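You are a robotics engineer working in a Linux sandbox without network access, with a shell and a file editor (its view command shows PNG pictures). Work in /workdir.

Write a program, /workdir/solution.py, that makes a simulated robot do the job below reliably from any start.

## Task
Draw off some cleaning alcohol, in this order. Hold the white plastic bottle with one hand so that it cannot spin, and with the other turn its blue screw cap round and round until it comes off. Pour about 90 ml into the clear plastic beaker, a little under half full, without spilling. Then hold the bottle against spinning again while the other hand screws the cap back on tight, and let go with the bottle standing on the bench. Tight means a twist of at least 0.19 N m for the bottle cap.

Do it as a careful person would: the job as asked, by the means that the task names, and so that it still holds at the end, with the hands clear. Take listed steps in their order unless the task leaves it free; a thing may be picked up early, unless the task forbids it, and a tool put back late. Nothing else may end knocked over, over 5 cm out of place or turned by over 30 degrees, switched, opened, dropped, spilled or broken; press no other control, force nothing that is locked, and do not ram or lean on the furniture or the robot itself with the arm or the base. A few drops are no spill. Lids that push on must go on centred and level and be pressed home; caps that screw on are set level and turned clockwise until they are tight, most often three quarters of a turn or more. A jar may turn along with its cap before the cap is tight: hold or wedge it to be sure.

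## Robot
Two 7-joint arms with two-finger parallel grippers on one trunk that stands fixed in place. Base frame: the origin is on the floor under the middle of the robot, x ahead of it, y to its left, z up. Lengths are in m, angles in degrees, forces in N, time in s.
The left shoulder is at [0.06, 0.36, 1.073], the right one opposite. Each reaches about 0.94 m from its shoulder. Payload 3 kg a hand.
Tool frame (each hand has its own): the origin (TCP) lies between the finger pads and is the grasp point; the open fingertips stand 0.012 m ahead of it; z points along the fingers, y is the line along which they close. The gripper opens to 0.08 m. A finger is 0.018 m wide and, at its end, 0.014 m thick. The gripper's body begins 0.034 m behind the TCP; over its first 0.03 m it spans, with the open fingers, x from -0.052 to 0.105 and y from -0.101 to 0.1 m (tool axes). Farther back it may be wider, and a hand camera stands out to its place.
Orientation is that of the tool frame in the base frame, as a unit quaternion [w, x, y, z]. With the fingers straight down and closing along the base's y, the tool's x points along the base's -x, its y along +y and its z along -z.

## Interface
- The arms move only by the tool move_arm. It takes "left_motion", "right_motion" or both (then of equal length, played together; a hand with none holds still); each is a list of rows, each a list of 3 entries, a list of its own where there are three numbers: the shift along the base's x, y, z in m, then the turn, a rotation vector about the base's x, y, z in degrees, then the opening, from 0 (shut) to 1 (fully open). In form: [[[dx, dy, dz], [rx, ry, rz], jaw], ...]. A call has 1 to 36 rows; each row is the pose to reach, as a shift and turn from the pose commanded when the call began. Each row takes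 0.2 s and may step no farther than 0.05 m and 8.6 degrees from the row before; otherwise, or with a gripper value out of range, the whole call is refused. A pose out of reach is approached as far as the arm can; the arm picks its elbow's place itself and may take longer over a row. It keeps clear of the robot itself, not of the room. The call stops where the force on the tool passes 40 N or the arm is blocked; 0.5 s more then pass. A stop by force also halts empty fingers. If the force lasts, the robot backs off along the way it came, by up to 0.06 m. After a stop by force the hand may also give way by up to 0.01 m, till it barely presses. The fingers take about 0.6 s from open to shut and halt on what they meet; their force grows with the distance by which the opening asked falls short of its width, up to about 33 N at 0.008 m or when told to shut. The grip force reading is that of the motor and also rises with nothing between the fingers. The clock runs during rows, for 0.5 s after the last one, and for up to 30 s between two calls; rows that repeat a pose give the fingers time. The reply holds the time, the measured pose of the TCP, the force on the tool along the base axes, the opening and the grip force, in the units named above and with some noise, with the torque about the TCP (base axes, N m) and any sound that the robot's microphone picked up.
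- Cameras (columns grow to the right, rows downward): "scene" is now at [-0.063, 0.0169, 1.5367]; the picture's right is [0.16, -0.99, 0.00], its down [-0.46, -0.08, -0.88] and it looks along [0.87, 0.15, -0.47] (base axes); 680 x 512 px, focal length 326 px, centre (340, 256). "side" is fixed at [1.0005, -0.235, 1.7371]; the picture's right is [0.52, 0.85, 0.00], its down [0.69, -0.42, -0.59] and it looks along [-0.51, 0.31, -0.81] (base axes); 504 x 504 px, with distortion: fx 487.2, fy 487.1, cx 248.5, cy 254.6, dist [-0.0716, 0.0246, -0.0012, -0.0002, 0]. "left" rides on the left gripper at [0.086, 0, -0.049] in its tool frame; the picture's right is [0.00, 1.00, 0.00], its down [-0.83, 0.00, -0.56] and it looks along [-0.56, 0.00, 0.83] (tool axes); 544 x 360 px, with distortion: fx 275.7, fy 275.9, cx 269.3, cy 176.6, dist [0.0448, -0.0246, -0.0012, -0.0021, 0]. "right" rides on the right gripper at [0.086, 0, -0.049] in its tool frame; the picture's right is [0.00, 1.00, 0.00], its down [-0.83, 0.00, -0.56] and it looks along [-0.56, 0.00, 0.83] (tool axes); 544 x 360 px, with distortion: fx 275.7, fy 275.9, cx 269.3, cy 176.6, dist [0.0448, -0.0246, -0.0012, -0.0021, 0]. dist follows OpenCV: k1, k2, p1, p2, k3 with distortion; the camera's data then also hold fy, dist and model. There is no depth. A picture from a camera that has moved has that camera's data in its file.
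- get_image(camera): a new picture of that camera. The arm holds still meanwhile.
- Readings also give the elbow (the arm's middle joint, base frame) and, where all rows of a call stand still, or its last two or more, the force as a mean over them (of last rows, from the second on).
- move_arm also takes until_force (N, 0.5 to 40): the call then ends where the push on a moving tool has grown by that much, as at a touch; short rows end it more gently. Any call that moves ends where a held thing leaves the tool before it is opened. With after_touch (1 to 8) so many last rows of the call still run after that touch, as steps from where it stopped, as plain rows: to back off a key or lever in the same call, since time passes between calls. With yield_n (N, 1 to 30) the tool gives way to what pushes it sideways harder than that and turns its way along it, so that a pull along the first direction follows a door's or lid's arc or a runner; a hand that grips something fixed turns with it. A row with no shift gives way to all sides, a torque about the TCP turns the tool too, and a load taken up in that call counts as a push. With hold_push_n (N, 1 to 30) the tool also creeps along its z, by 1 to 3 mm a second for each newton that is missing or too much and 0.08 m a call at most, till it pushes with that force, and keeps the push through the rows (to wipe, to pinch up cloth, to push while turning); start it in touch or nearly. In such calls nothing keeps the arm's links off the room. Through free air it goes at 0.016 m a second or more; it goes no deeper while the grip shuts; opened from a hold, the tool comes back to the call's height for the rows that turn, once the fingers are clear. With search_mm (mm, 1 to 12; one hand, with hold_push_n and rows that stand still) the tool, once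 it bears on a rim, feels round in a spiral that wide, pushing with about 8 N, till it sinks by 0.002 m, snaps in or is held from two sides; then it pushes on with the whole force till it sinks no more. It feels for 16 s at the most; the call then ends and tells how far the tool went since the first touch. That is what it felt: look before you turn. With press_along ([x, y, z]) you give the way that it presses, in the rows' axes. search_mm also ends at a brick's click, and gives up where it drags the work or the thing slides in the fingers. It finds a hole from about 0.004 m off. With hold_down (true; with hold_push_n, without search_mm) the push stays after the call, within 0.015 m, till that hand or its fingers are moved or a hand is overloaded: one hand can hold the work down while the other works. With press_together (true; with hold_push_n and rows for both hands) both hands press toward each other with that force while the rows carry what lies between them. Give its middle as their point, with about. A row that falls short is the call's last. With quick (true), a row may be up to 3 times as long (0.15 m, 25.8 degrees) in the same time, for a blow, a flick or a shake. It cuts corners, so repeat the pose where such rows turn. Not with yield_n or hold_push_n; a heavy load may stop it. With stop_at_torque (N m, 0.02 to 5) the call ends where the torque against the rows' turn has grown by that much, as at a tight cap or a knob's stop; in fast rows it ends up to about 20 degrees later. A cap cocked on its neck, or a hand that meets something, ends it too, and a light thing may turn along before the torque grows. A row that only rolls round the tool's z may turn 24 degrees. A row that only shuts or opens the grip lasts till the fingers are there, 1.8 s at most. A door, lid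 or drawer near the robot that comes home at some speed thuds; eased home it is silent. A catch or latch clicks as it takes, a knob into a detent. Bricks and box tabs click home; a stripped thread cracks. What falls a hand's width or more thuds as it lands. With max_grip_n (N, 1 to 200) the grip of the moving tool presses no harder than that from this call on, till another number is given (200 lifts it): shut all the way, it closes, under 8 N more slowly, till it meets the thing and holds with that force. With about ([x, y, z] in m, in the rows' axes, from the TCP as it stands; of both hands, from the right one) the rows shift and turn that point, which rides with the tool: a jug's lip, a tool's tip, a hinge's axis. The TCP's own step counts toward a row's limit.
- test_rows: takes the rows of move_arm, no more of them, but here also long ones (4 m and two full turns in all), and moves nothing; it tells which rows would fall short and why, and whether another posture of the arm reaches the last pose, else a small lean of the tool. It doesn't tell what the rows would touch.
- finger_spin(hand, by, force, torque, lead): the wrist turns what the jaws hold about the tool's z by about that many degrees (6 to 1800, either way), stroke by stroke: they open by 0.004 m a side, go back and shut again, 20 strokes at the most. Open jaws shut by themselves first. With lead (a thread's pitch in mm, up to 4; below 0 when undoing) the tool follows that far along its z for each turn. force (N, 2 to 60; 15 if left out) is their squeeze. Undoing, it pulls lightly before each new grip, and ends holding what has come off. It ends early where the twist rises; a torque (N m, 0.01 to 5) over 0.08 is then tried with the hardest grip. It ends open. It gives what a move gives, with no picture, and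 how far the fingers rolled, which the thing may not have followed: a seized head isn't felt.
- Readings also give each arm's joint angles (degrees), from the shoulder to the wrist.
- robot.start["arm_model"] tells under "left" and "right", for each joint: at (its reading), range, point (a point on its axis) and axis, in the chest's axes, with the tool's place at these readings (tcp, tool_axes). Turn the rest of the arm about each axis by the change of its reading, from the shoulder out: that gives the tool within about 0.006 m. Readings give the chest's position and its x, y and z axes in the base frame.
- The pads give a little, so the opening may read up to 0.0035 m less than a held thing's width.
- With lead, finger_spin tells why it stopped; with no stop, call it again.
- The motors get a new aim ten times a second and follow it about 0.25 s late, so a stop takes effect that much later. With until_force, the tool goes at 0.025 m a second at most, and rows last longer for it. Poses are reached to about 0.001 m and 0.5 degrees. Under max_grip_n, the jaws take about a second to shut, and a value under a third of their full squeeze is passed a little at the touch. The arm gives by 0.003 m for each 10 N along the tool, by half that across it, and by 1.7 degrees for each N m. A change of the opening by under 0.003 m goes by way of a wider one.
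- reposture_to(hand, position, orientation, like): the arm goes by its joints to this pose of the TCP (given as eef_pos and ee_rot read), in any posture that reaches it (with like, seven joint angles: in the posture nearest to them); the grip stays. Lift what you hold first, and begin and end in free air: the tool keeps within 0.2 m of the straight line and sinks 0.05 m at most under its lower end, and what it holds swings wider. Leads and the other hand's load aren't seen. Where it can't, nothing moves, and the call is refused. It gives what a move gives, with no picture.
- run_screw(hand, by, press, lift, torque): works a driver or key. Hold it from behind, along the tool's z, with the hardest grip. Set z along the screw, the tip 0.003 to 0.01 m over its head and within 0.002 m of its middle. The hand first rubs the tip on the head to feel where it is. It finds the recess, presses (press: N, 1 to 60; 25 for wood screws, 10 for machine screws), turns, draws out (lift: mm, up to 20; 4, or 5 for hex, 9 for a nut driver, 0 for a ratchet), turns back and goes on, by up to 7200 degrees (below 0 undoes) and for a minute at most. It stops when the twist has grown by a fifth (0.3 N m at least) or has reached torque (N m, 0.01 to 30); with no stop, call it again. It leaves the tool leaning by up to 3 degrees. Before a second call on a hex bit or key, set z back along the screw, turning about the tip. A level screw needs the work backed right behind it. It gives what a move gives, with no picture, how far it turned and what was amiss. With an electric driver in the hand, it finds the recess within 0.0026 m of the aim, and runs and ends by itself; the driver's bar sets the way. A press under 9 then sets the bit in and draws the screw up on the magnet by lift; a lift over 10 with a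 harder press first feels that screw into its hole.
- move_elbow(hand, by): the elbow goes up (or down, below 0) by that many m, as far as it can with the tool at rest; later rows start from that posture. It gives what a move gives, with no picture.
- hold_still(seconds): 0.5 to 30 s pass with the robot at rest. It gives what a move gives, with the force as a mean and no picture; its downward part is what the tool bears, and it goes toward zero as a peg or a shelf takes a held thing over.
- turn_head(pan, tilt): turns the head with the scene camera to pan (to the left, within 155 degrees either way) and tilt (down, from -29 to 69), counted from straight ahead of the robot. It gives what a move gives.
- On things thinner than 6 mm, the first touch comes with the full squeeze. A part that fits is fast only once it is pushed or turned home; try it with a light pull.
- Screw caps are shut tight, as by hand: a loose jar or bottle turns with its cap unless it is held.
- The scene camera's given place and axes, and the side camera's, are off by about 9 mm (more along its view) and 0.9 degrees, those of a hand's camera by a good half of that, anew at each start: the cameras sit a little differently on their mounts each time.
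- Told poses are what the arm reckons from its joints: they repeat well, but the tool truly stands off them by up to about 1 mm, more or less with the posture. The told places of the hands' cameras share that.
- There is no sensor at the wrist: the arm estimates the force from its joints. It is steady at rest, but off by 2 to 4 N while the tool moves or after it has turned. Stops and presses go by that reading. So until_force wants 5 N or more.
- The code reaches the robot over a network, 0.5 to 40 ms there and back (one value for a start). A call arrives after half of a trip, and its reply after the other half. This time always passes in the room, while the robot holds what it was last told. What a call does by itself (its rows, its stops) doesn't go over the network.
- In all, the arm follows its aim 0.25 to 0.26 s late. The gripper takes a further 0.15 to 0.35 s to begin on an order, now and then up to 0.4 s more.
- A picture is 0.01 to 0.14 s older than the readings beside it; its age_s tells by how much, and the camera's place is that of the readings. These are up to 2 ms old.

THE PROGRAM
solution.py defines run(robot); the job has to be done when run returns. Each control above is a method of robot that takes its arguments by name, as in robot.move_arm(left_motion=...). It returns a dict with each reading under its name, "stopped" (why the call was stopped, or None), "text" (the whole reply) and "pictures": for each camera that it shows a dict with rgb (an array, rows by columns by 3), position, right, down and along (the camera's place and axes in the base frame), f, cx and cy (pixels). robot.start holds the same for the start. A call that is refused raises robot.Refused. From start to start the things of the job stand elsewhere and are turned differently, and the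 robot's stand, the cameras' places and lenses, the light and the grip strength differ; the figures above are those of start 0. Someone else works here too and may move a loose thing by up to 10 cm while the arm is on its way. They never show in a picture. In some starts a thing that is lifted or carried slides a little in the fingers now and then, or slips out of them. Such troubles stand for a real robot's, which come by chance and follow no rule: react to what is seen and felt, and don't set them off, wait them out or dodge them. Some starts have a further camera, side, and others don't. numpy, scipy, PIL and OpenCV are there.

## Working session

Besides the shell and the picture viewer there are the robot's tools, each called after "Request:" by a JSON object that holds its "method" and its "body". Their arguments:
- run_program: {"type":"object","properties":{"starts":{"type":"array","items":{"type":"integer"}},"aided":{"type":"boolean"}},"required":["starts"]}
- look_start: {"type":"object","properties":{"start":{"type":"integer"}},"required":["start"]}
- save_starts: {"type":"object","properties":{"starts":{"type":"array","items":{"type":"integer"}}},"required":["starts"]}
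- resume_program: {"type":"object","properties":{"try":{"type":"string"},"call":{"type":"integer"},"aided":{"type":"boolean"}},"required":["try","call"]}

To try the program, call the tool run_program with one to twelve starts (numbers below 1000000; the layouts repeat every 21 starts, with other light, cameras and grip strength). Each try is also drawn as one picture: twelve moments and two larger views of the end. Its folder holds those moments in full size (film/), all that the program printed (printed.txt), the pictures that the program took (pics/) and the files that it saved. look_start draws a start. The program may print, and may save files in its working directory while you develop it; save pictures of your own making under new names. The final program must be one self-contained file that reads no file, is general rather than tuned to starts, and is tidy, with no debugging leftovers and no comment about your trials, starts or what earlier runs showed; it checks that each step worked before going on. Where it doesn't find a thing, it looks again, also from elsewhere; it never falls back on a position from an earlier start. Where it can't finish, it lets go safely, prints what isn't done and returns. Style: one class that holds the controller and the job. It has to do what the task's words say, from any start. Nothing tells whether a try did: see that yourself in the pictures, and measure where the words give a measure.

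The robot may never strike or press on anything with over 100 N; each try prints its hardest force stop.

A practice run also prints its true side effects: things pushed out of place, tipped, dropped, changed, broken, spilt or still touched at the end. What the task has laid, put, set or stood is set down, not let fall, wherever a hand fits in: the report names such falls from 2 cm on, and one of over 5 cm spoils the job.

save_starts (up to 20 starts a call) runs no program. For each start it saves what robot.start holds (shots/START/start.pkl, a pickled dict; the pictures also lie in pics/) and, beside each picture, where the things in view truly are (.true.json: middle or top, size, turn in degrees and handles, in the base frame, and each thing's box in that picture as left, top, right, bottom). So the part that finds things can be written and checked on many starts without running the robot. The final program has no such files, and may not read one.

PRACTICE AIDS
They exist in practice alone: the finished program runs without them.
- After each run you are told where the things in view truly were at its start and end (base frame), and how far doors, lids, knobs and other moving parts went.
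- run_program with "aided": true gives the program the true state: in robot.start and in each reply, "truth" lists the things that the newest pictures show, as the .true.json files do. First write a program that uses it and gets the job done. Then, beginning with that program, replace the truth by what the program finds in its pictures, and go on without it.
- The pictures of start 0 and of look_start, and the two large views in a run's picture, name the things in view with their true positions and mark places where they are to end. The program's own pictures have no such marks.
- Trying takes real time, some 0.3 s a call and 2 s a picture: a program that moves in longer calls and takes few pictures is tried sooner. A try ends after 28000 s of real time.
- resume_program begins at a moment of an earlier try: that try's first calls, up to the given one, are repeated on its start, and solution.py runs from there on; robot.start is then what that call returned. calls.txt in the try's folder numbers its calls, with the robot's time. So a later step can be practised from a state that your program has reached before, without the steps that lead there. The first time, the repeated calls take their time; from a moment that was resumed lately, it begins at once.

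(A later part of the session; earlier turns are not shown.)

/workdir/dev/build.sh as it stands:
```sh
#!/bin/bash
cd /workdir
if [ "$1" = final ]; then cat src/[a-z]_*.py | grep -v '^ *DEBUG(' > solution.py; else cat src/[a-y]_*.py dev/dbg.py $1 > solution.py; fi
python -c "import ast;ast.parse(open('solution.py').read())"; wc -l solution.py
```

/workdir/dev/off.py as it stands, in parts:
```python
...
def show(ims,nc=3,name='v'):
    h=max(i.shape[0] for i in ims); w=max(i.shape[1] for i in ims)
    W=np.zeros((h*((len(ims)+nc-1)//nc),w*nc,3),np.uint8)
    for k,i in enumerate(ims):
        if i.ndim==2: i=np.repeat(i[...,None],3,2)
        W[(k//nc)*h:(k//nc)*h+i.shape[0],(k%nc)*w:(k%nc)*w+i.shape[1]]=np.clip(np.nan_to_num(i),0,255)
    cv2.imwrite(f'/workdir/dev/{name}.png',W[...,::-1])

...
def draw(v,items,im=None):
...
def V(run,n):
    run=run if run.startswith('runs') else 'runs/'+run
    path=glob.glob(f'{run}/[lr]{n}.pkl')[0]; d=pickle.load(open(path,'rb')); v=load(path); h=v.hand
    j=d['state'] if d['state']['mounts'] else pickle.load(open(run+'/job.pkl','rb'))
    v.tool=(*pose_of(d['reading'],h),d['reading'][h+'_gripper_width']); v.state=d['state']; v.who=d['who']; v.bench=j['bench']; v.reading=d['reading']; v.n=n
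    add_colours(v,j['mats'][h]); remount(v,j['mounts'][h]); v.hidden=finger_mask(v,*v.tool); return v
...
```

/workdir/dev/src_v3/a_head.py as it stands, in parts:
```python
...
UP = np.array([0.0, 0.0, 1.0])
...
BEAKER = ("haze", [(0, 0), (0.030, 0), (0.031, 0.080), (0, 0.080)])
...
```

```bash
cd /workdir && ls runs/029_start154 runs/029_start154/pics | head -80; sed -n '/#85 /,/#125 /p' runs/029_start154/log.txt | cut -c1-200
```

```text
runs/029_start154:
calls.txt
film
film.png
job.pkl
l10.pkl
l114.pkl
l117.pkl
l12.pkl
l120.pkl
l122.pkl
l125.pkl
l145.pkl
l148.pkl
l150.pkl
l154.pkl
l158.pkl
l161.pkl
l164.pkl
l167.pkl
l170.pkl
l176.pkl
l181.pkl
l185.pkl
l189.pkl
l193.pkl
l197.pkl
l2.pkl
l201.pkl
l206.pkl
l218.pkl
l220.pkl
l223.pkl
l231.pkl
l253.pkl
l256.pkl
l260.pkl
l264.pkl
l267.pkl
l272.pkl
l276.pkl
l5.pkl
l73.pkl
l76.pkl
l8.pkl
l91.pkl
l94.pkl
l97.pkl
log.txt
pics
printed.txt
r101.pkl
r108.pkl
r127.pkl
r130.pkl
r133.pkl
r135.pkl
r137.pkl
r14.pkl
r156.pkl
r159.pkl
r162.pkl
r165.pkl
r168.pkl
r17.pkl
r171.pkl
r174.pkl
r177.pkl
r182.pkl
r186.pkl
r190.pkl
r194.pkl
r198.pkl
r20.pkl
r202.pkl
r207.pkl
r210.pkl
r23.pkl
r241.pkl
r243.pkl
  #85 move_arm left follow<move<lay_cap_aside<uncap t 185.0 [0.6998, 0.2498, 0.9273] q [19, 27, -10, 104, 6, 50, 13] F [-0.3, -0.6, -0.7] w 0.0308 [] 
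  #86 move_arm left follow<touch_down<lay_cap_aside<uncap t 189.6 [0.7003, 0.2501, 0.915] q [19, 28, -10, 104, 6, 48, 13] F [0.9, -0.5, 1.3] w 0.0308 ["stopped in row 20 (left hand): the force on the 
  #87 move_arm left jaws<lay_cap_aside<uncap<run t 191.0 [0.7004, 0.25, 0.915] q [19, 28, -10, 104, 6, 49, 13] F [0.7, -0.9, 1.3] w 0.0339 [] 
  #88 move_arm left jaws<lay_cap_aside<uncap<run t 192.3 [0.7004, 0.25, 0.915] q [19, 28, -10, 104, 6, 49, 13] F [1.0, -0.5, 1.6] w 0.0378 [] 
  #89 move_arm left jaws<lay_cap_aside<uncap<run t 193.6 [0.7004, 0.25, 0.915] q [19, 28, -10, 104, 6, 49, 13] F [0.8, -0.3, 1.9] w 0.0499 [] 
  #90 move_arm left follow<move<lay_cap_aside<uncap t 195.5 [0.6993, 0.2501, 0.9614] q [19, 24, -10, 103, 5, 54, 13] F [0.5, 0.3, 0.5] w 0.0499 [] 
  #91 pic left picture<look<confirm_cap<lay_cap_aside 
attitude [0.7007 0.2508 0.9016] 0.7957 [  0.6923   0.251  170.0569] 0.6263
hollow [np.float32(-0.081284836), 0]
  #92 move_arm left follow<move<rise<lay_cap_aside t 198.6 [0.6991, 0.2495, 1.1812] q [18, 17, -10, 80, 3, 83, 15] F [1.4, 0.8, -0.9] w 0.08 [] 
pour {'cost': 2.407, 'style': [-27.049, -1.0, 20.0, -30.0], 'lift': 0.018, 'end': [30, 1, -4, 138, -103, 53, -140]} watch 1.2258 [ 0.6608 -0.0238  1.1283] [ 22.  22.  -0.  74.  15.  82. -81.]
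  #93 reposture_to left travel<pour<run<run t 221.0 [0.677, 0.0597, 1.1812] q [21, 22, 1, 74, 14, 81, -81] F [0.7, -0.6, -2.4] w 0.08 [] 
  #94 pic left picture<look<pour<run 
confirm beaker [ 0.6401 -0.14    0.9016] 0.202
  #95 move_arm right follow<move<carry<pour t 222.4 [0.6749, 0.0254, 0.9808] q [38, 29, 2, 112, -136, 61, -26] F [0.2, 1.5, -3.1] w 0.0562 [] 
  #96 pic right picture<look<see_in_hand<check_grip 
in hand [70.5 -0.7  2.8] 1.0 0.67
  #97 pic left picture<look<carry<pour 
confirm beaker [ 0.6402 -0.1401  0.9016] 0.1759
confirm wide beaker [ 0.7185 -0.2423  0.9016] 0.3208
SETBACK the beaker is no longer seen where it was
  #98 move_arm left jaws<clear_hands<run<run t 225.3 [0.677, 0.0599, 1.1812] q [21, 22, 1, 74, 14, 81, -80] F [0.2, -1.4, -2.5] w 0.08 [] 
  #99 reposture_to left travel<park<clear_hands<run t 226.9 [0.5806, 0.2629, 1.2534] q [15, -6, -6, 100, 7, 85, -58] F [0.3, 0.8, -0.4] w 0.08 [] 
  #100 reposture_to left travel<park<clear_hands<run t 228.6 [0.4196, 0.4001, 1.2503] q [-6, -34, 0, 125, 0, 89, -36] F [0.9, -0.4, 0.5] w 0.08 [] 
  #101 pic right picture<look<see_in_hand<check_grip 
in hand [70.4 -0.9  2.4] 1.0 0.68
  #102 move_arm right follow<move<set_down<stand_bottle_nearby t 232.5 [0.6772, 0.0251, 0.9711] q [38, 31, 2, 111, -136, 61, -26] F [0.0, 0.3, -1.7] w 0.0562 [] 
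  #103 move_arm right follow<touch_down<set_down<stand_bottle_nearby t 235.9 [0.6774, 0.0254, 0.9635] q [38, 32, 2, 111, -136, 62, -25] F [1.0, 0.1, 0.6] w 0.0562 ["stopped in row 14 (right hand): the
  #104 move_arm right jaws<let_go<set_down<stand_bottle_nearby t 237.2 [0.6774, 0.0254, 0.9634] q [38, 32, 2, 111, -136, 62, -25] F [0.2, 0.6, -0.6] w 0.0601 [] 
  #105 move_arm right jaws<let_go<set_down<stand_bottle_nearby t 238.5 [0.6774, 0.0254, 0.9634] q [38, 32, 2, 111, -136, 62, -25] F [0.4, 0.3, -0.6] w 0.064 [] 
  #106 move_arm right jaws<let_go<set_down<stand_bottle_nearby t 239.6 [0.6774, 0.0254, 0.9635] q [38, 32, 2, 111, -136, 62, -25] F [0.4, 0.2, -0.4] w 0.08 [] 
  #107 move_arm right follow<move<let_go<set_down t 243.1 [0.5924, 0.0224, 0.9891] q [42, 20, 4, 126, -132, 67, -26] F [-0.1, -0.7, -2.0] w 0.08 [] 
  #108 pic right picture<look<let_go<set_down 
  #109 move_arm right follow<move<rise<let_go t 245.9 [0.592, 0.0221, 1.1819] q [39, 1, 4, 123, -122, 52, -45] F [0.8, 0.0, -2.0] w 0.08 [] 
confirm bottle [0.6784 0.0255 0.9016] 0.5042
  #110 reposture_to right travel<park<clear_hands<run t 247.8 [0.6204, -0.238, 1.242] q [24, -11, 3, 124, -81, 64, -42] F [0.0, -0.1, -1.3] w 0.08 [] 
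  #111 reposture_to right travel<park<clear_hands<run t 249.4 [0.5227, -0.395, 1.2377] q [8, -23, 2, 125, -40, 76, -39] F [1.3, -2.1, -0.1] w 0.08 [] 
  #112 reposture_to right travel<park<clear_hands<run t 251.1 [0.42, -0.4, 1.25] q [-6, -34, 0, 125, 0, 89, -36] F [-1.7, -2.4, -2.8] w 0.08 [] 
  #113 reposture_to left travel<survey<run<run t 253.4 [0.4792, 0.2608, 1.2502] q [11, -24, 2, 118, 1, 84, -2] F [0.5, 0.6, -0.5] w 0.08 [] 
  #114 pic left picture<survey<run<run 
  #115 move_arm left follow<move<survey<run t 256.5 [0.5806, 0.2004, 1.2393] q [18, -9, -1, 107, 1, 72, -49] F [-0.8, -0.4, -0.7] w 0.08 [] 
  #116 move_arm left follow<move<survey<run t 257.4 [0.5802, 0.1994, 1.2404] q [18, -9, -1, 107, 1, 72, -49] F [-0.4, -0.3, -1.0] w 0.08 [] 
  #117 pic left picture<survey<run<run 
  #118 move_arm left follow<move<survey<run t 260.9 [0.6801, 0.249, 1.2297] q [15, 3, -5, 95, -1, 67, -94] F [-0.1, -0.3, 1.1] w 0.08 [] 
  #119 move_arm left follow<move<survey<run t 261.8 [0.6799, 0.2503, 1.2302] q [15, 3, -5, 96, -1, 66, -95] F [-0.5, -1.6, -0.1] w 0.08 [] 
  #120 pic left picture<survey<run<run 
  #121 move_arm left follow<move<survey<run t 265.3 [0.7594, 0.3201, 1.2297] q [9, 5, -6, 105, -4, 28, -153] F [-1.3, -2.5, 0.3] w 0.08 [] 
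  #122 pic left picture<survey<run<run 
  #123 move_arm left follow<move<survey<run t 267.6 [0.7006, 0.1901, 1.2307] q [14, -2, 0, 113, 1, 28, -181] F [-0.3, -0.9, -0.3] w 0.08 [] 
  #124 move_arm left follow<move<survey<run t 268.5 [0.7004, 0.1901, 1.2298] q [14, -2, 1, 112, 0, 30, -180] F [-1.5, -1.6, 0.0] w 0.08 [] 
  #125 pic left picture<survey<run<run 
```

```bash
cd /workdir && ls runs/029_start154/pics | head -30; cat dev/off.py
```

```text
000_left.json
000_left.png
000_right.json
000_right.png
000_scene.json
000_scene.png
000_side.json
000_side.png
002_left.json
002_left.png
006_left.json
006_left.png
009_left.json
009_left.png
012_left.json
012_left.png
014_left.json
014_left.png
016_right.json
016_right.png
020_right.json
020_right.png
023_right.json
023_right.png
027_right.json
027_right.png
029_right.json
029_right.png
037_right.json
037_right.png
import pickle,sys,glob,time,os
import numpy as np
np.set_printoptions(precision=3,suppress=True,linewidth=200)
VERB=[0]
def DEBUG(*a):
    if VERB[0]: print(*a)
AREA=((0.42,1.16),(-0.56,0.56))
for f in sorted(glob.glob('/workdir/src/[a-y]_*.py')): exec(compile(open(f).read(),f,'exec'))
def load(path):
    d=pickle.load(open(path,'rb')); v=make_view('left' if os.path.basename(path)[0]=='l' else 'right',d['cam']); v.rgb=d['cam']['rgb']
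    v.truth={t['name']:t for t in d['o'].get('truth',[])}; return v
def survey(run,idx=range(5)):
    views=[load(f'{run}/{h}{i}.pkl') for h in 'lr' for i in idx]
    zone=lattice(np.arange(.65,.96,.01),np.arange(-.3,.31,.01),[0.9])
    for h in SIDE:
        s=np.array([[sample(v,v.log[...,k].copy(),zone).ravel() for k in range(3)] for v in views if v.hand==h])
        s=np.moveaxis(s,1,0).reshape(3,-1)
        mat=(np.nanmedian(s-s[1],1)+np.nanmedian(s[1])).astype(np.float32)
        for v in views:
            if v.hand==h: add_colours(v,mat)
    return views
def cal(run):
    views=survey(run)
    if not os.path.exists(run+'/cal.pkl'): pickle.dump(calibrate(views),open(run+'/cal.pkl','wb'))
    m,z=pickle.load(open(run+'/cal.pkl','rb'))
    for v in views: prep(v,m)
    return views,m,z
def show(ims,nc=3,name='v'):
    h=max(i.shape[0] for i in ims); w=max(i.shape[1] for i in ims)
    W=np.zeros((h*((len(ims)+nc-1)//nc),w*nc,3),np.uint8)
    for k,i in enumerate(ims):
        if i.ndim==2: i=np.repeat(i[...,None],3,2)
        W[(k//nc)*h:(k//nc)*h+i.shape[0],(k%nc)*w:(k%nc)*w+i.shape[1]]=np.clip(np.nan_to_num(i),0,255)
    cv2.imwrite(f'/workdir/dev/{name}.png',W[...,::-1])

CA=np.array([[0,1,0],[-np.cos(np.radians(34.2)),0,-np.sin(np.radians(34.2))],[-np.sin(np.radians(34.2)),0,np.cos(np.radians(34.2))]])
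def prep(v,m,w=0.08):
    remount(v,m[v.hand]); R=v.told[1].T@CA; v.tool=(v.told[0]-R@CAMERA,R); v.hidden=finger_mask(v,*v.tool,w)
def draw(v,items,im=None):
    im=v.rgb.copy() if im is None else im
    e=v.hidden^ndimage.binary_erosion(v.hidden); im[e]=(255,255,0)
    for parts,foot,ax in items:
        for c,prof in parts:
            u,w=project(v,outline(v.position,prof,foot[None],ax[None],8))
            for a,b in zip(u.ravel(),w.ravel()):
                if 0<=a<im.shape[1]-1 and 0<=b<im.shape[0]-1: im[int(round(b)),int(round(a))]=(255,0,0)
    return im

def pose_of(rd,h): return np.array(rd[h+'_eef_pos']),Rotation.from_quat(np.roll(rd[h+'_ee_rot'],-1)).as_matrix()
def V(run,n):
    run=run if run.startswith('runs') else 'runs/'+run
    path=glob.glob(f'{run}/[lr]{n}.pkl')[0]; d=pickle.load(open(path,'rb')); v=load(path); h=v.hand
    j=d['state'] if d['state']['mounts'] else pickle.load(open(run+'/job.pkl','rb'))
    v.tool=(*pose_of(d['reading'],h),d['reading'][h+'_gripper_width']); v.state=d['state']; v.who=d['who']; v.bench=j['bench']; v.reading=d['reading']; v.n=n
    add_colours(v,j['mats'][h]); remount(v,j['mounts'][h]); v.hidden=finger_mask(v,*v.tool); return v
def pics(run,who=''):
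    run=run if run.startswith('runs') else 'runs/'+run
    return [int(l.split()[0][1:]) for l in open(run+'/log.txt') if ' pic ' in l and who in l]
def rect(v,centre,half=0.06,n=320):
    """upright virtual view centred on a point"""
    d=unit(centre-v.position); r=unit(np.cross(d,UP)); u=np.cross(r,d)
    s=np.linspace(-half,half,n); P=centre+s[None,:,None]*r-s[:,None,None]*u
    return np.stack([sample(v,v.rgb[...,k].astype(np.float32),P) for k in range(3)],-1)
```

```bash
cd /workdir && cat > dev/t9.py <<'E'
exec(open('dev/off.py').read())
ims=[]
for n in (94,97):
    v=V('029_start154',n)
    ims.append(draw(v,[((BEAKER,),np.array([0.6402,-0.1401,0.9016]),UP),((BEAKER,),np.array([0.7185,-0.2423,0.9016]),UP)]))
show(ims,2)
E
python dev/t9.py
```

```text
(no output)
```

View /workdir/dev/v.png

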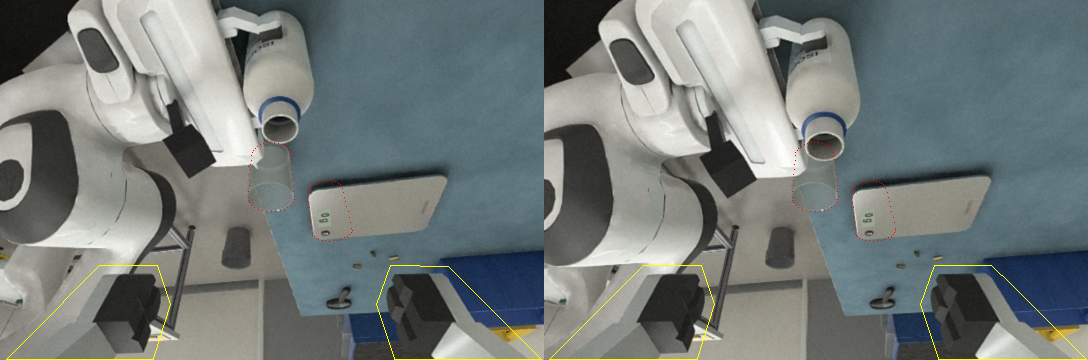

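```bash
cd /workdir && cp -r src dev/src_v4 && cat dev/ed.py; python -m pyflakes --version; python -m black --version; python -m pycodestyle --version; dev/build.sh final; awk 'length>120' solution.py | wc -l;  awk 'length>130' solution.py | wc -l; awk '{ if (length>m) m=length } END {print m}' solution.py; grep -h "^confirm beaker" runs/02[6-9]*/log.txt | awk '{print $NF}' | sort -n | awk '{a[NR]=$1} END {print NR; for (i=1;i<=60;i++) printf "%s ", a[i]}'
```

```text
class Ed:
    def __init__(s,f): s.f='/workdir/src/'+f; s.s=open(s.f).read()
    def rep(s,a,b):
        assert s.s.count(a)==1,(s.s.count(a),a); s.s=s.s.replace(a,b); open(s.f,'w').write(s.s)
    def span(s,a,b,new):
        assert s.s.count(a)==1,(s.s.count(a),a); i=s.s.index(a); j=len(s.s) if b is None else s.s.index(b,i); s.s=s.s[:i]+new+s.s[j:]; open(s.f,'w').write(s.s)
1398 solution.py
38
10
140
1422
-0.004 -0.0 0.0 0.0 0.0 0.0 0.0 0.0 0.0 0.0 0.0 0.0 0.0 0.0 0.0 0.0 0.0 0.0 0.0 0.0 0.0 0.0 0.0 0.0 0.0 0.0 0.0 0.0 0.0 0.0 0.0 0.0 0.0 0.0 0.0 0.0 0.0 0.0 0.0 0.0 0.0 0.0 0.0 0.0 0.0 0.0 0.0 0.0 0.0 0.0 0.0 0.0 0.0 0.0 0.0 0.0 0.0 0.0 0.0 0.0 
python3.13: No module named pyflakes
python3.13: No module named black
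python3.13: No module named pycodestyle
```

```bash
cd /workdir && grep -B1 "^confirm wide" runs/02[6-9]*/log.txt | cut -c6-120 | grep -v '^$' | head -120
```

```text
026_start110/log.txt-confirm beaker [0.6607 0.0768 0.9038] 0.1917
026_start110/log.txt:confirm wide beaker [0.6829 0.1819 0.9038] 0.2243
026_start110/log.txt-confirm bottle [0.679  0.213  0.9038] 0.4524
026_start110/log.txt:confirm wide bottle [0.679  0.213  0.9038] 0.4526
026_start116/log.txt-confirm bottle [ 0.8106 -0.0507  0.9039] 0.289
026_start116/log.txt:confirm wide bottle [ 0.8095 -0.0551  0.9039] 0.3692
026_start117/log.txt-confirm bottle [0.6498 0.0312 0.902 ] 0.4916
026_start117/log.txt:confirm wide bottle [0.6499 0.0312 0.902 ] 0.4917
027_start124/log.txt-confirm beaker [0.6897 0.0489 0.8978] 0.1288
027_start124/log.txt:confirm wide beaker [0.6902 0.0525 0.8978] 0.1332
027_start124/log.txt-confirm beaker [0.6906 0.0746 0.8978] 0.0102
027_start124/log.txt:confirm wide beaker [0.7265 0.0764 0.8978] 0.0185
027_start124/log.txt-confirm beaker [0.663  0.0364 0.8978] 0.0
027_start124/log.txt:confirm wide beaker [0.6581 0.1611 0.8978] 0.0336
027_start124/log.txt-confirm beaker [0.6851 0.0406 0.8978] 0.3563
027_start124/log.txt:confirm wide beaker [ 0.6914 -0.0071  0.8978] 0.5128
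027_start124/log.txt-confirm beaker [0.6831 0.0438 0.8978] 0.2411
027_start124/log.txt:confirm wide beaker [0.574  0.1538 0.8978] 0.1756
027_start124/log.txt-confirm beaker [0.6621 0.0698 0.8978] 0.0141
027_start124/log.txt:confirm wide beaker [ 0.7594 -0.0004  0.8978] 0.1817
027_start124/log.txt-confirm beaker [0.6894 0.068  0.8978] 0.0
027_start124/log.txt:confirm wide beaker [ 0.7661 -0.0151  0.8978] 0.2119
027_start124/log.txt-confirm beaker [0.6854 0.0833 0.8978] 0.1055
027_start124/log.txt:confirm wide beaker [ 0.6654 -0.0072  0.8978] 0.4898
027_start124/log.txt-confirm beaker [ 0.6644 -0.0243  0.8978] 0.1225
027_start124/log.txt:confirm wide beaker [ 0.7646 -0.0016  0.8978] 0.172
027_start124/log.txt-confirm beaker [ 0.6637 -0.0251  0.8978] 0.0463
027_start124/log.txt:confirm wide beaker [ 0.7698 -0.0148  0.8978] 0.2177
027_start124/log.txt-confirm beaker [ 0.6704 -0.028   0.8978] 0.3913
027_start124/log.txt:confirm wide beaker [ 0.6687 -0.0199  0.8978] 0.3966
027_start124/log.txt-confirm beaker [ 0.6633 -0.0133  0.8978] 0.1802
027_start124/log.txt:confirm wide beaker [ 0.815  -0.0409  0.8978] 0.2292
027_start124/log.txt-confirm beaker [ 0.6689 -0.0315  0.8978] 0.3676
027_start124/log.txt:confirm wide beaker [ 0.669  -0.0314  0.8978] 0.3686
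027_start124/log.txt-confirm beaker [ 0.6646 -0.0222  0.8978] 0.0433
027_start124/log.txt:confirm wide beaker [ 0.7672 -0.0101  0.8978] 0.2211
027_start124/log.txt-confirm beaker [ 0.6495 -0.0107  0.8978] 0.0007
027_start124/log.txt:confirm wide beaker [ 0.7705 -0.0275  0.8978] 0.2401
027_start124/log.txt-confirm bottle [0.674  0.0969 0.8978] 0.1849
027_start124/log.txt:confirm wide bottle [0.6739 0.0969 0.8978] 0.185
027_start124/log.txt-confirm beaker [ 0.6582 -0.0178  0.8978] 0.0007
027_start124/log.txt:confirm wide beaker [ 0.7663 -0.0249  0.8978] 0.2188
027_start124/log.txt-confirm beaker [0.647  0.0013 0.8978] 0.007
027_start124/log.txt:confirm wide beaker [ 0.7603 -0.0405  0.8978] 0.2505
027_start124/log.txt-confirm beaker [ 0.6659 -0.0224  0.8978] 0.4683
027_start124/log.txt:confirm wide beaker [ 0.6659 -0.0224  0.8978] 0.4683
027_start124/log.txt-confirm beaker [ 0.6708 -0.0315  0.8978] 0.4527
027_start124/log.txt:confirm wide beaker [ 0.6711 -0.0332  0.8978] 0.4501
027_start124/log.txt-confirm beaker [ 0.6612 -0.0127  0.8978] 0.0005
027_start124/log.txt:confirm wide beaker [ 0.7656 -0.023   0.8978] 0.2194
027_start124/log.txt-confirm beaker [ 0.6496 -0.001   0.8978] 0.0111
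027_start124/log.txt:confirm wide beaker [ 0.7689 -0.0402  0.8978] 0.2494
027_start127/log.txt-confirm beaker [ 0.8945 -0.1701  0.9002] 0.0
027_start127/log.txt:confirm wide beaker [ 0.7945 -0.2701  0.9002] 0.0
027_start127/log.txt-confirm beaker [ 0.8945 -0.1701  0.9002] 0.0
027_start127/log.txt:confirm wide beaker [ 0.7945 -0.2701  0.9002] 0.0
027_start127/log.txt-confirm beaker [ 0.8945 -0.1701  0.9002] 0.0
027_start127/log.txt:confirm wide beaker [ 0.7945 -0.2701  0.9002] 0.0
027_start128/log.txt-confirm beaker [ 0.8593 -0.1102  0.9031] 0.0
027_start128/log.txt:confirm wide beaker [0.9858 0.0528 0.9031] 0.1806
027_start128/log.txt-confirm beaker [ 0.8593 -0.1102  0.9031] 0.0
027_start128/log.txt:confirm wide beaker [0.8989 0.0312 0.9031] 0.0819
027_start128/log.txt-confirm beaker [ 0.8593 -0.1102  0.9031] 0.0
027_start128/log.txt:confirm wide beaker [0.7796 0.0166 0.9031] 0.0111
027_start129/log.txt-confirm beaker [ 0.8897 -0.1163  0.9023] 0.0
027_start129/log.txt:confirm wide beaker [ 0.7897 -0.2163  0.9023] 0.0
027_start129/log.txt-confirm beaker [ 0.8897 -0.1163  0.9023] 0.0
027_start129/log.txt:confirm wide beaker [ 0.7897 -0.2163  0.9023] 0.0
027_start129/log.txt-confirm beaker [ 0.8897 -0.1163  0.9023] 0.0
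027_start129/log.txt:confirm wide beaker [ 0.7897 -0.2163  0.9023] 0.0
027_start129/log.txt-confirm beaker [ 0.9104 -0.0964  0.9023] 0.1035
027_start129/log.txt:confirm wide beaker [ 0.9108 -0.0966  0.9023] 0.1031
027_start129/log.txt-confirm beaker [ 0.921  -0.0756  0.9023] 0.0057
027_start129/log.txt:confirm wide beaker [1.0279 0.0304 0.9023] 0.0407
027_start129/log.txt-confirm beaker [ 0.8897 -0.1163  0.9023] 0.0
027_start129/log.txt:confirm wide beaker [ 0.7897 -0.2163  0.9023] 0.0
027_start129/log.txt-confirm beaker [ 0.8897 -0.1163  0.9023] 0.0
027_start129/log.txt:confirm wide beaker [ 0.7897 -0.2163  0.9023] 0.0
027_start129/log.txt-confirm beaker [ 0.8897 -0.1163  0.9023] 0.0
027_start129/log.txt:confirm wide beaker [ 0.7897 -0.2163  0.9023] 0.0
027_start130/log.txt-confirm beaker [0.9498 0.157  0.9012] 0.005
027_start130/log.txt:confirm wide beaker [0.9205 0.1595 0.9012] 0.0263
027_start130/log.txt-confirm beaker [0.9371 0.1573 0.9012] 0.0
027_start130/log.txt:confirm wide beaker [0.8672 0.1075 0.9012] 0.0342
027_start130/log.txt-confirm bottle [ 0.6985 -0.0259  0.9012] 0.5272
027_start130/log.txt:confirm wide bottle [ 0.6984 -0.0259  0.9012] 0.5273
027_start130/log.txt-confirm beaker [0.9373 0.1571 0.9012] 0.0
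027_start130/log.txt:confirm wide beaker [0.8457 0.0441 0.9012] 0.0069
027_start130/log.txt-confirm beaker [0.9373 0.1571 0.9012] 0.0
027_start130/log.txt:confirm wide beaker [0.8512 0.0581 0.9012] 0.0014
027_start130/log.txt-confirm beaker [0.9373 0.1571 0.9012] 0.0
027_start130/log.txt:confirm wide beaker [0.8373 0.0571 0.9012] 0.0
027_start131/log.txt-confirm beaker [0.6623 0.0771 0.9026] 0.0974
027_start131/log.txt:confirm wide beaker [0.6647 0.079  0.9026] 0.099
027_start132/log.txt-confirm beaker [0.7746 0.0734 0.9009] 0.0981
027_start132/log.txt:confirm wide beaker [0.7605 0.199  0.9009] 0.1521
027_start132/log.txt-confirm beaker [0.7677 0.0772 0.9009] 0.1199
027_start132/log.txt:confirm wide beaker [0.7723 0.0746 0.9009] 0.1532
027_start133/log.txt-confirm beaker [ 0.6469 -0.1518  0.8995] 0.2468
027_start133/log.txt:confirm wide beaker [ 0.6469 -0.1518  0.8995] 0.2465
027_start133/log.txt-confirm beaker [ 0.619  -0.1587  0.8995] 0.0
027_start133/log.txt:confirm wide beaker [ 0.7243 -0.0921  0.8995] 0.1288
027_start133/log.txt-confirm beaker [ 0.619  -0.1587  0.8995] 0.0
027_start133/log.txt:confirm wide beaker [ 0.7401 -0.0816  0.8995] 0.1398
027_start133/log.txt-confirm beaker [ 0.6465 -0.151   0.8995] 0.2852
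027_start133/log.txt:confirm wide beaker [ 0.6465 -0.151   0.8995] 0.2858
027_start133/log.txt-confirm beaker [ 0.619  -0.1587  0.8995] 0.0
027_start133/log.txt:confirm wide beaker [ 0.7264 -0.0831  0.8995] 0.129
027_start133/log.txt-confirm beaker [ 0.619  -0.1587  0.8995] 0.0
027_start133/log.txt:confirm wide beaker [ 0.7438 -0.0833  0.8995] 0.1399
027_start133/log.txt-confirm beaker [ 0.6504 -0.1226  0.8995] 0.0052
027_start133/log.txt:confirm wide beaker [ 0.7588 -0.1722  0.8995] 0.0257
027_start133/log.txt-confirm beaker [ 0.6191 -0.1586  0.8995] 0.0
027_start133/log.txt:confirm wide beaker [ 0.6778 -0.0702  0.8995] 0.0212
027_start133/log.txt-confirm beaker [ 0.6191 -0.1586  0.8995] 0.0
027_start133/log.txt:confirm wide beaker [ 0.7076 -0.0204  0.8995] 0.0169
027_start134/log.txt-confirm beaker [0.723  0.0953 0.9007] 0.4024
027_start134/log.txt:confirm wide beaker [0.7229 0.0954 0.9007] 0.4025
027_start134/log.txt-confirm beaker [0.7227 0.0948 0.9007] 0.4047
027_start134/log.txt:confirm wide beaker [0.7228 0.095  0.9007] 0.4054
```

```bash
cd /workdir && grep -n -v '^ *DEBUG(' src/[a-z]_*.py | awk -F: '{l=$0; sub(/^[^:]*:[^:]*:/,"",l); if (length(l)>120) print}'; cat > dev/unused.py <<'E'
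import ast,re,sys
s=open('/workdir/solution.py').read(); t=ast.parse(s)
names=set()
for n in ast.walk(t):
    if isinstance(n,(ast.FunctionDef,ast.ClassDef)): names.add(n.name)
    if isinstance(n,(ast.Import,ast.ImportFrom)): names|={(a.asname or a.name) for a in n.names}
for n in t.body:
    if isinstance(n,ast.Assign):
        names|={x.id for tg in n.targets for x in ast.walk(tg) if isinstance(x,ast.Name)}
print('unused',[n for n in names if len(re.findall(r'\b'+n+r'\b',s))<2])
for f in ast.walk(t):
    if isinstance(f,ast.FunctionDef):
        st={x.id for x in ast.walk(f) if isinstance(x,ast.Name) and isinstance(x.ctx,ast.Store)}|{a.arg for a in f.args.args}
        ld={x.id for x in ast.walk(f) if isinstance(x,ast.Name) and isinstance(x.ctx,ast.Load)}
        if st-ld-{'_','self'}: print(f.name,st-ld)
at={x.attr for x in ast.walk(t) if isinstance(x,ast.Attribute) and isinstance(x.ctx,ast.Store)}-{x.attr for x in ast.walk(t) if isinstance(x,ast.Attribute) and isinstance(x.ctx,ast.Load)}
print('attrs',at)
E
python dev/unused.py
```

```text
src/a_head.py:67:FROM_SIDE = np.radians([[-swivel, 10, swivel, 120, 120 * way, 60, 30 * way] for way in (1, -1) for swivel in (-45, 0, 45)])
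src/c_vision.py:51:    logs = np.array([np.concatenate([sample(view, view.log[..., k].copy(), middle) for view in views]) for k in range(3)])
src/c_vision.py:87:            dk, dm = ((t[0] - t[2]) / (2 * (t[0] - 2 * t[1] + t[2]) - 1e-9) for t in (fit[k - 1:k + 2, m], fit[k, m - 1:m + 2]))
src/d_fit.py:70:            step = np.clip(inner - outer, -0.2, 0.8) if image.ndim == 2 else 1 - 0.3 / (0.3 + np.linalg.norm(inner - outer, axis=-1))
src/d_fit.py:115:    lies = np.array([climb(score, lie[None], steps / 2, 0.0015)[0] for lie in (expected, climb(score, guesses, steps, 0.003)[0])])
src/d_fit.py:133:        rim, inside = (sample(view, np.where(view.hidden, np.nan, view.log[..., 2]), end + r * across) for r in (0.0147, 0.01))
src/d_fit.py:146:    lie, side_fit = climb(on_side, choices(foot[0] + near, foot[1] + near, np.arange(0, 180, 15)), [0.003, 0.003, 15], 0.003)
src/d_fit.py:165:    shown = np.array([sample(view, np.where(view.hidden, np.nan, view.mat).astype(np.float32), planes) for view in views])
src/d_fit.py:190:    heights, around = np.arange(0.008, 0.072, 0.00025), np.arctan2(toward[1], toward[0]) + np.radians(np.arange(-46, 47, 2))
src/e_arm.py:53:    centres = np.concatenate([tcp[:, None] + tool_balls[:, :3] @ axes.swapaxes(1, 2), np.stack([c for c, _ in links], 1)], 1)
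src/e_arm.py:59:    balls = [(0, side * (width / 2 + out), z, r) for side in (-1, 1) for out, z, r in ((0.008, 0, 0.011), (0.012, -0.02, 0.015))]
src/e_arm.py:61:        balls += [(h - bottle_grip, 0, 0, r) for h, r in ((0.029, 0.029), (0.055, 0.029), (0.08, 0.029), (0.098, 0.029), (0.134, 0.016))]
src/e_arm.py:91:    """The point of a held bottle's axis at this height, from its lie: the ring's place in the tool frame and its lean."""
src/f_job.py:69:        return bool(self.follow(hand, [(position - UP * d, axes) for d in np.arange(0.0008, depth, 0.0008)], until_force=6))
src/f_job.py:101:                hand=hand, position=position.tolist(), orientation=np.roll(Rotation.from_matrix(axes).as_quat(), 1).tolist(),
src/f_job.py:223:        slides = choices(np.arange(grip.height - 0.125, 0.0091, 0.003), [0], np.arange(-0.018, 0.0331, 0.003), np.arange(-4, 5) * 0.09)
src/f_job.py:258:                       + shortfall(stretch, 0.27, 0.35) + shortfall(-np.degrees(np.abs(postures - before).max(1)), -35, -15)
src/f_job.py:313:        return feasible(cost + 15 * options[:, 4] + np.abs(options[:, 3]) / 400, foot=options[:, :3], bearing=bearings, lift=options[:, 4])
src/f_job.py:327:        return at_height(self.place["beaker"] - lip - back, self.bench + POUR_HEIGHT), aim(bearing, 0.0, way * tilt) @ spin
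src/f_job.py:344:        cost += 3 * shortfall(gap_between(*arm_balls(self.arms[hand], end, balls), sight_line, np.zeros(12)), -0.11, 0.1)
src/f_job.py:345:        return feasible(cost + 15 * lift + style[:, 2] / 80 + np.abs(style[:, 3]) / 300, style=style, lift=lift, end=end)
src/f_job.py:377:            watches = self.plan_watches(OTHER[hand], self.balls_of(hand, *postures[:10]), self.balls_of(hand, postures[10], plan.end))
src/f_job.py:388:        return spots, (3 * apart(spots, foot) + 0.6 * (under_way < 0.02) + shortfall(self.to_edge[map_cell(spots)], 0.03, 0.12)
src/f_job.py:402:            plan.cost += 0.6 * for_cap[tuple(plan.foot)] + 0.5 * shortfall(-apart(plan.foot, shoulder), -REACH_FROM_ABOVE, -0.68)
src/f_job.py:403:            plan.cost += 0.5 * shortfall(self.to_edge[map_cell(plan.foot)], 0, 0.11) + 3 * apart(plan.foot, self.place["bottle"])
src/f_job.py:405:            holders = arm_balls(self.arms[hand], np.array([plan.end for plan in plans]), gripper_balls(0.058, HOLD_HEIGHT))
src/f_job.py:436:        self.grip = SimpleNamespace(hand=hand, height=plan.height, lie=lie, known_lie=lie, first_seen=lie, aloft=False, rescues=0)
src/f_job.py:441:        self.grip.first_seen = self.see_in_hand(hand, self.bottle_parts(), lie, lie + choices(near, near / 3, near, [0]))
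src/f_job.py:484:        stations = sorted((plan for hand in SIDE for plan in self.plan_stations(hand, spots)), key=lambda plan: plan.cost)
src/f_job.py:491:                plans += [SimpleNamespace(grip=grip, carry=carry, cost=grip.cost + carry.cost + worth[tuple(carry.foot)])
src/f_job.py:540:        path = [(position, axes), (at_height(options[:, :3], position[2]), turned), (options[:, :3] + CAP_GRIP * UP, turned)]
src/f_job.py:547:        """Down to a fallen cap, over with it and away. Where it is taken and left is told as foot, bearing and pitch."""
src/f_job.py:549:        stages = [(first, 0.12), (first, 0.04), (first, 0), (first, lift), (over, lift), (last, 0.016), (last, 0.001), (last, 0.12)]
src/f_job.py:550:        return [(at_height(hold[..., :3], self.bench + TIP_HEIGHT + rise), aim(hold[..., 3], hold[..., 4])) for hold, rise in stages]
src/f_job.py:558:            cost = self.rehearse(hand, start, path, gripper_balls(0.05), ("cap",))[0] + 8 * lift + 5 * apart(last[:, :3], self.place["cap"])
src/f_job.py:565:        options = np.array([[*place, 115, *place, 32, 0.016] for place in choices(spots[costs < HOPELESS][::3], range(-120, 121, 30))])
src/f_job.py:598:        if self.cap_faces[2] < -0.5 and min(apart(self.place["cap"], arm.points[0]) for arm in self.arms.values()) < REACH_FROM_ABOVE:
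src/f_job.py:649:        slide = self.see_in_hand(hand, HELD_CAP, first_seen, first_seen + choices(near, [0], near, near * 30)) - first_seen
unused ['__init__']
attrs {'white', 'haze'}
```

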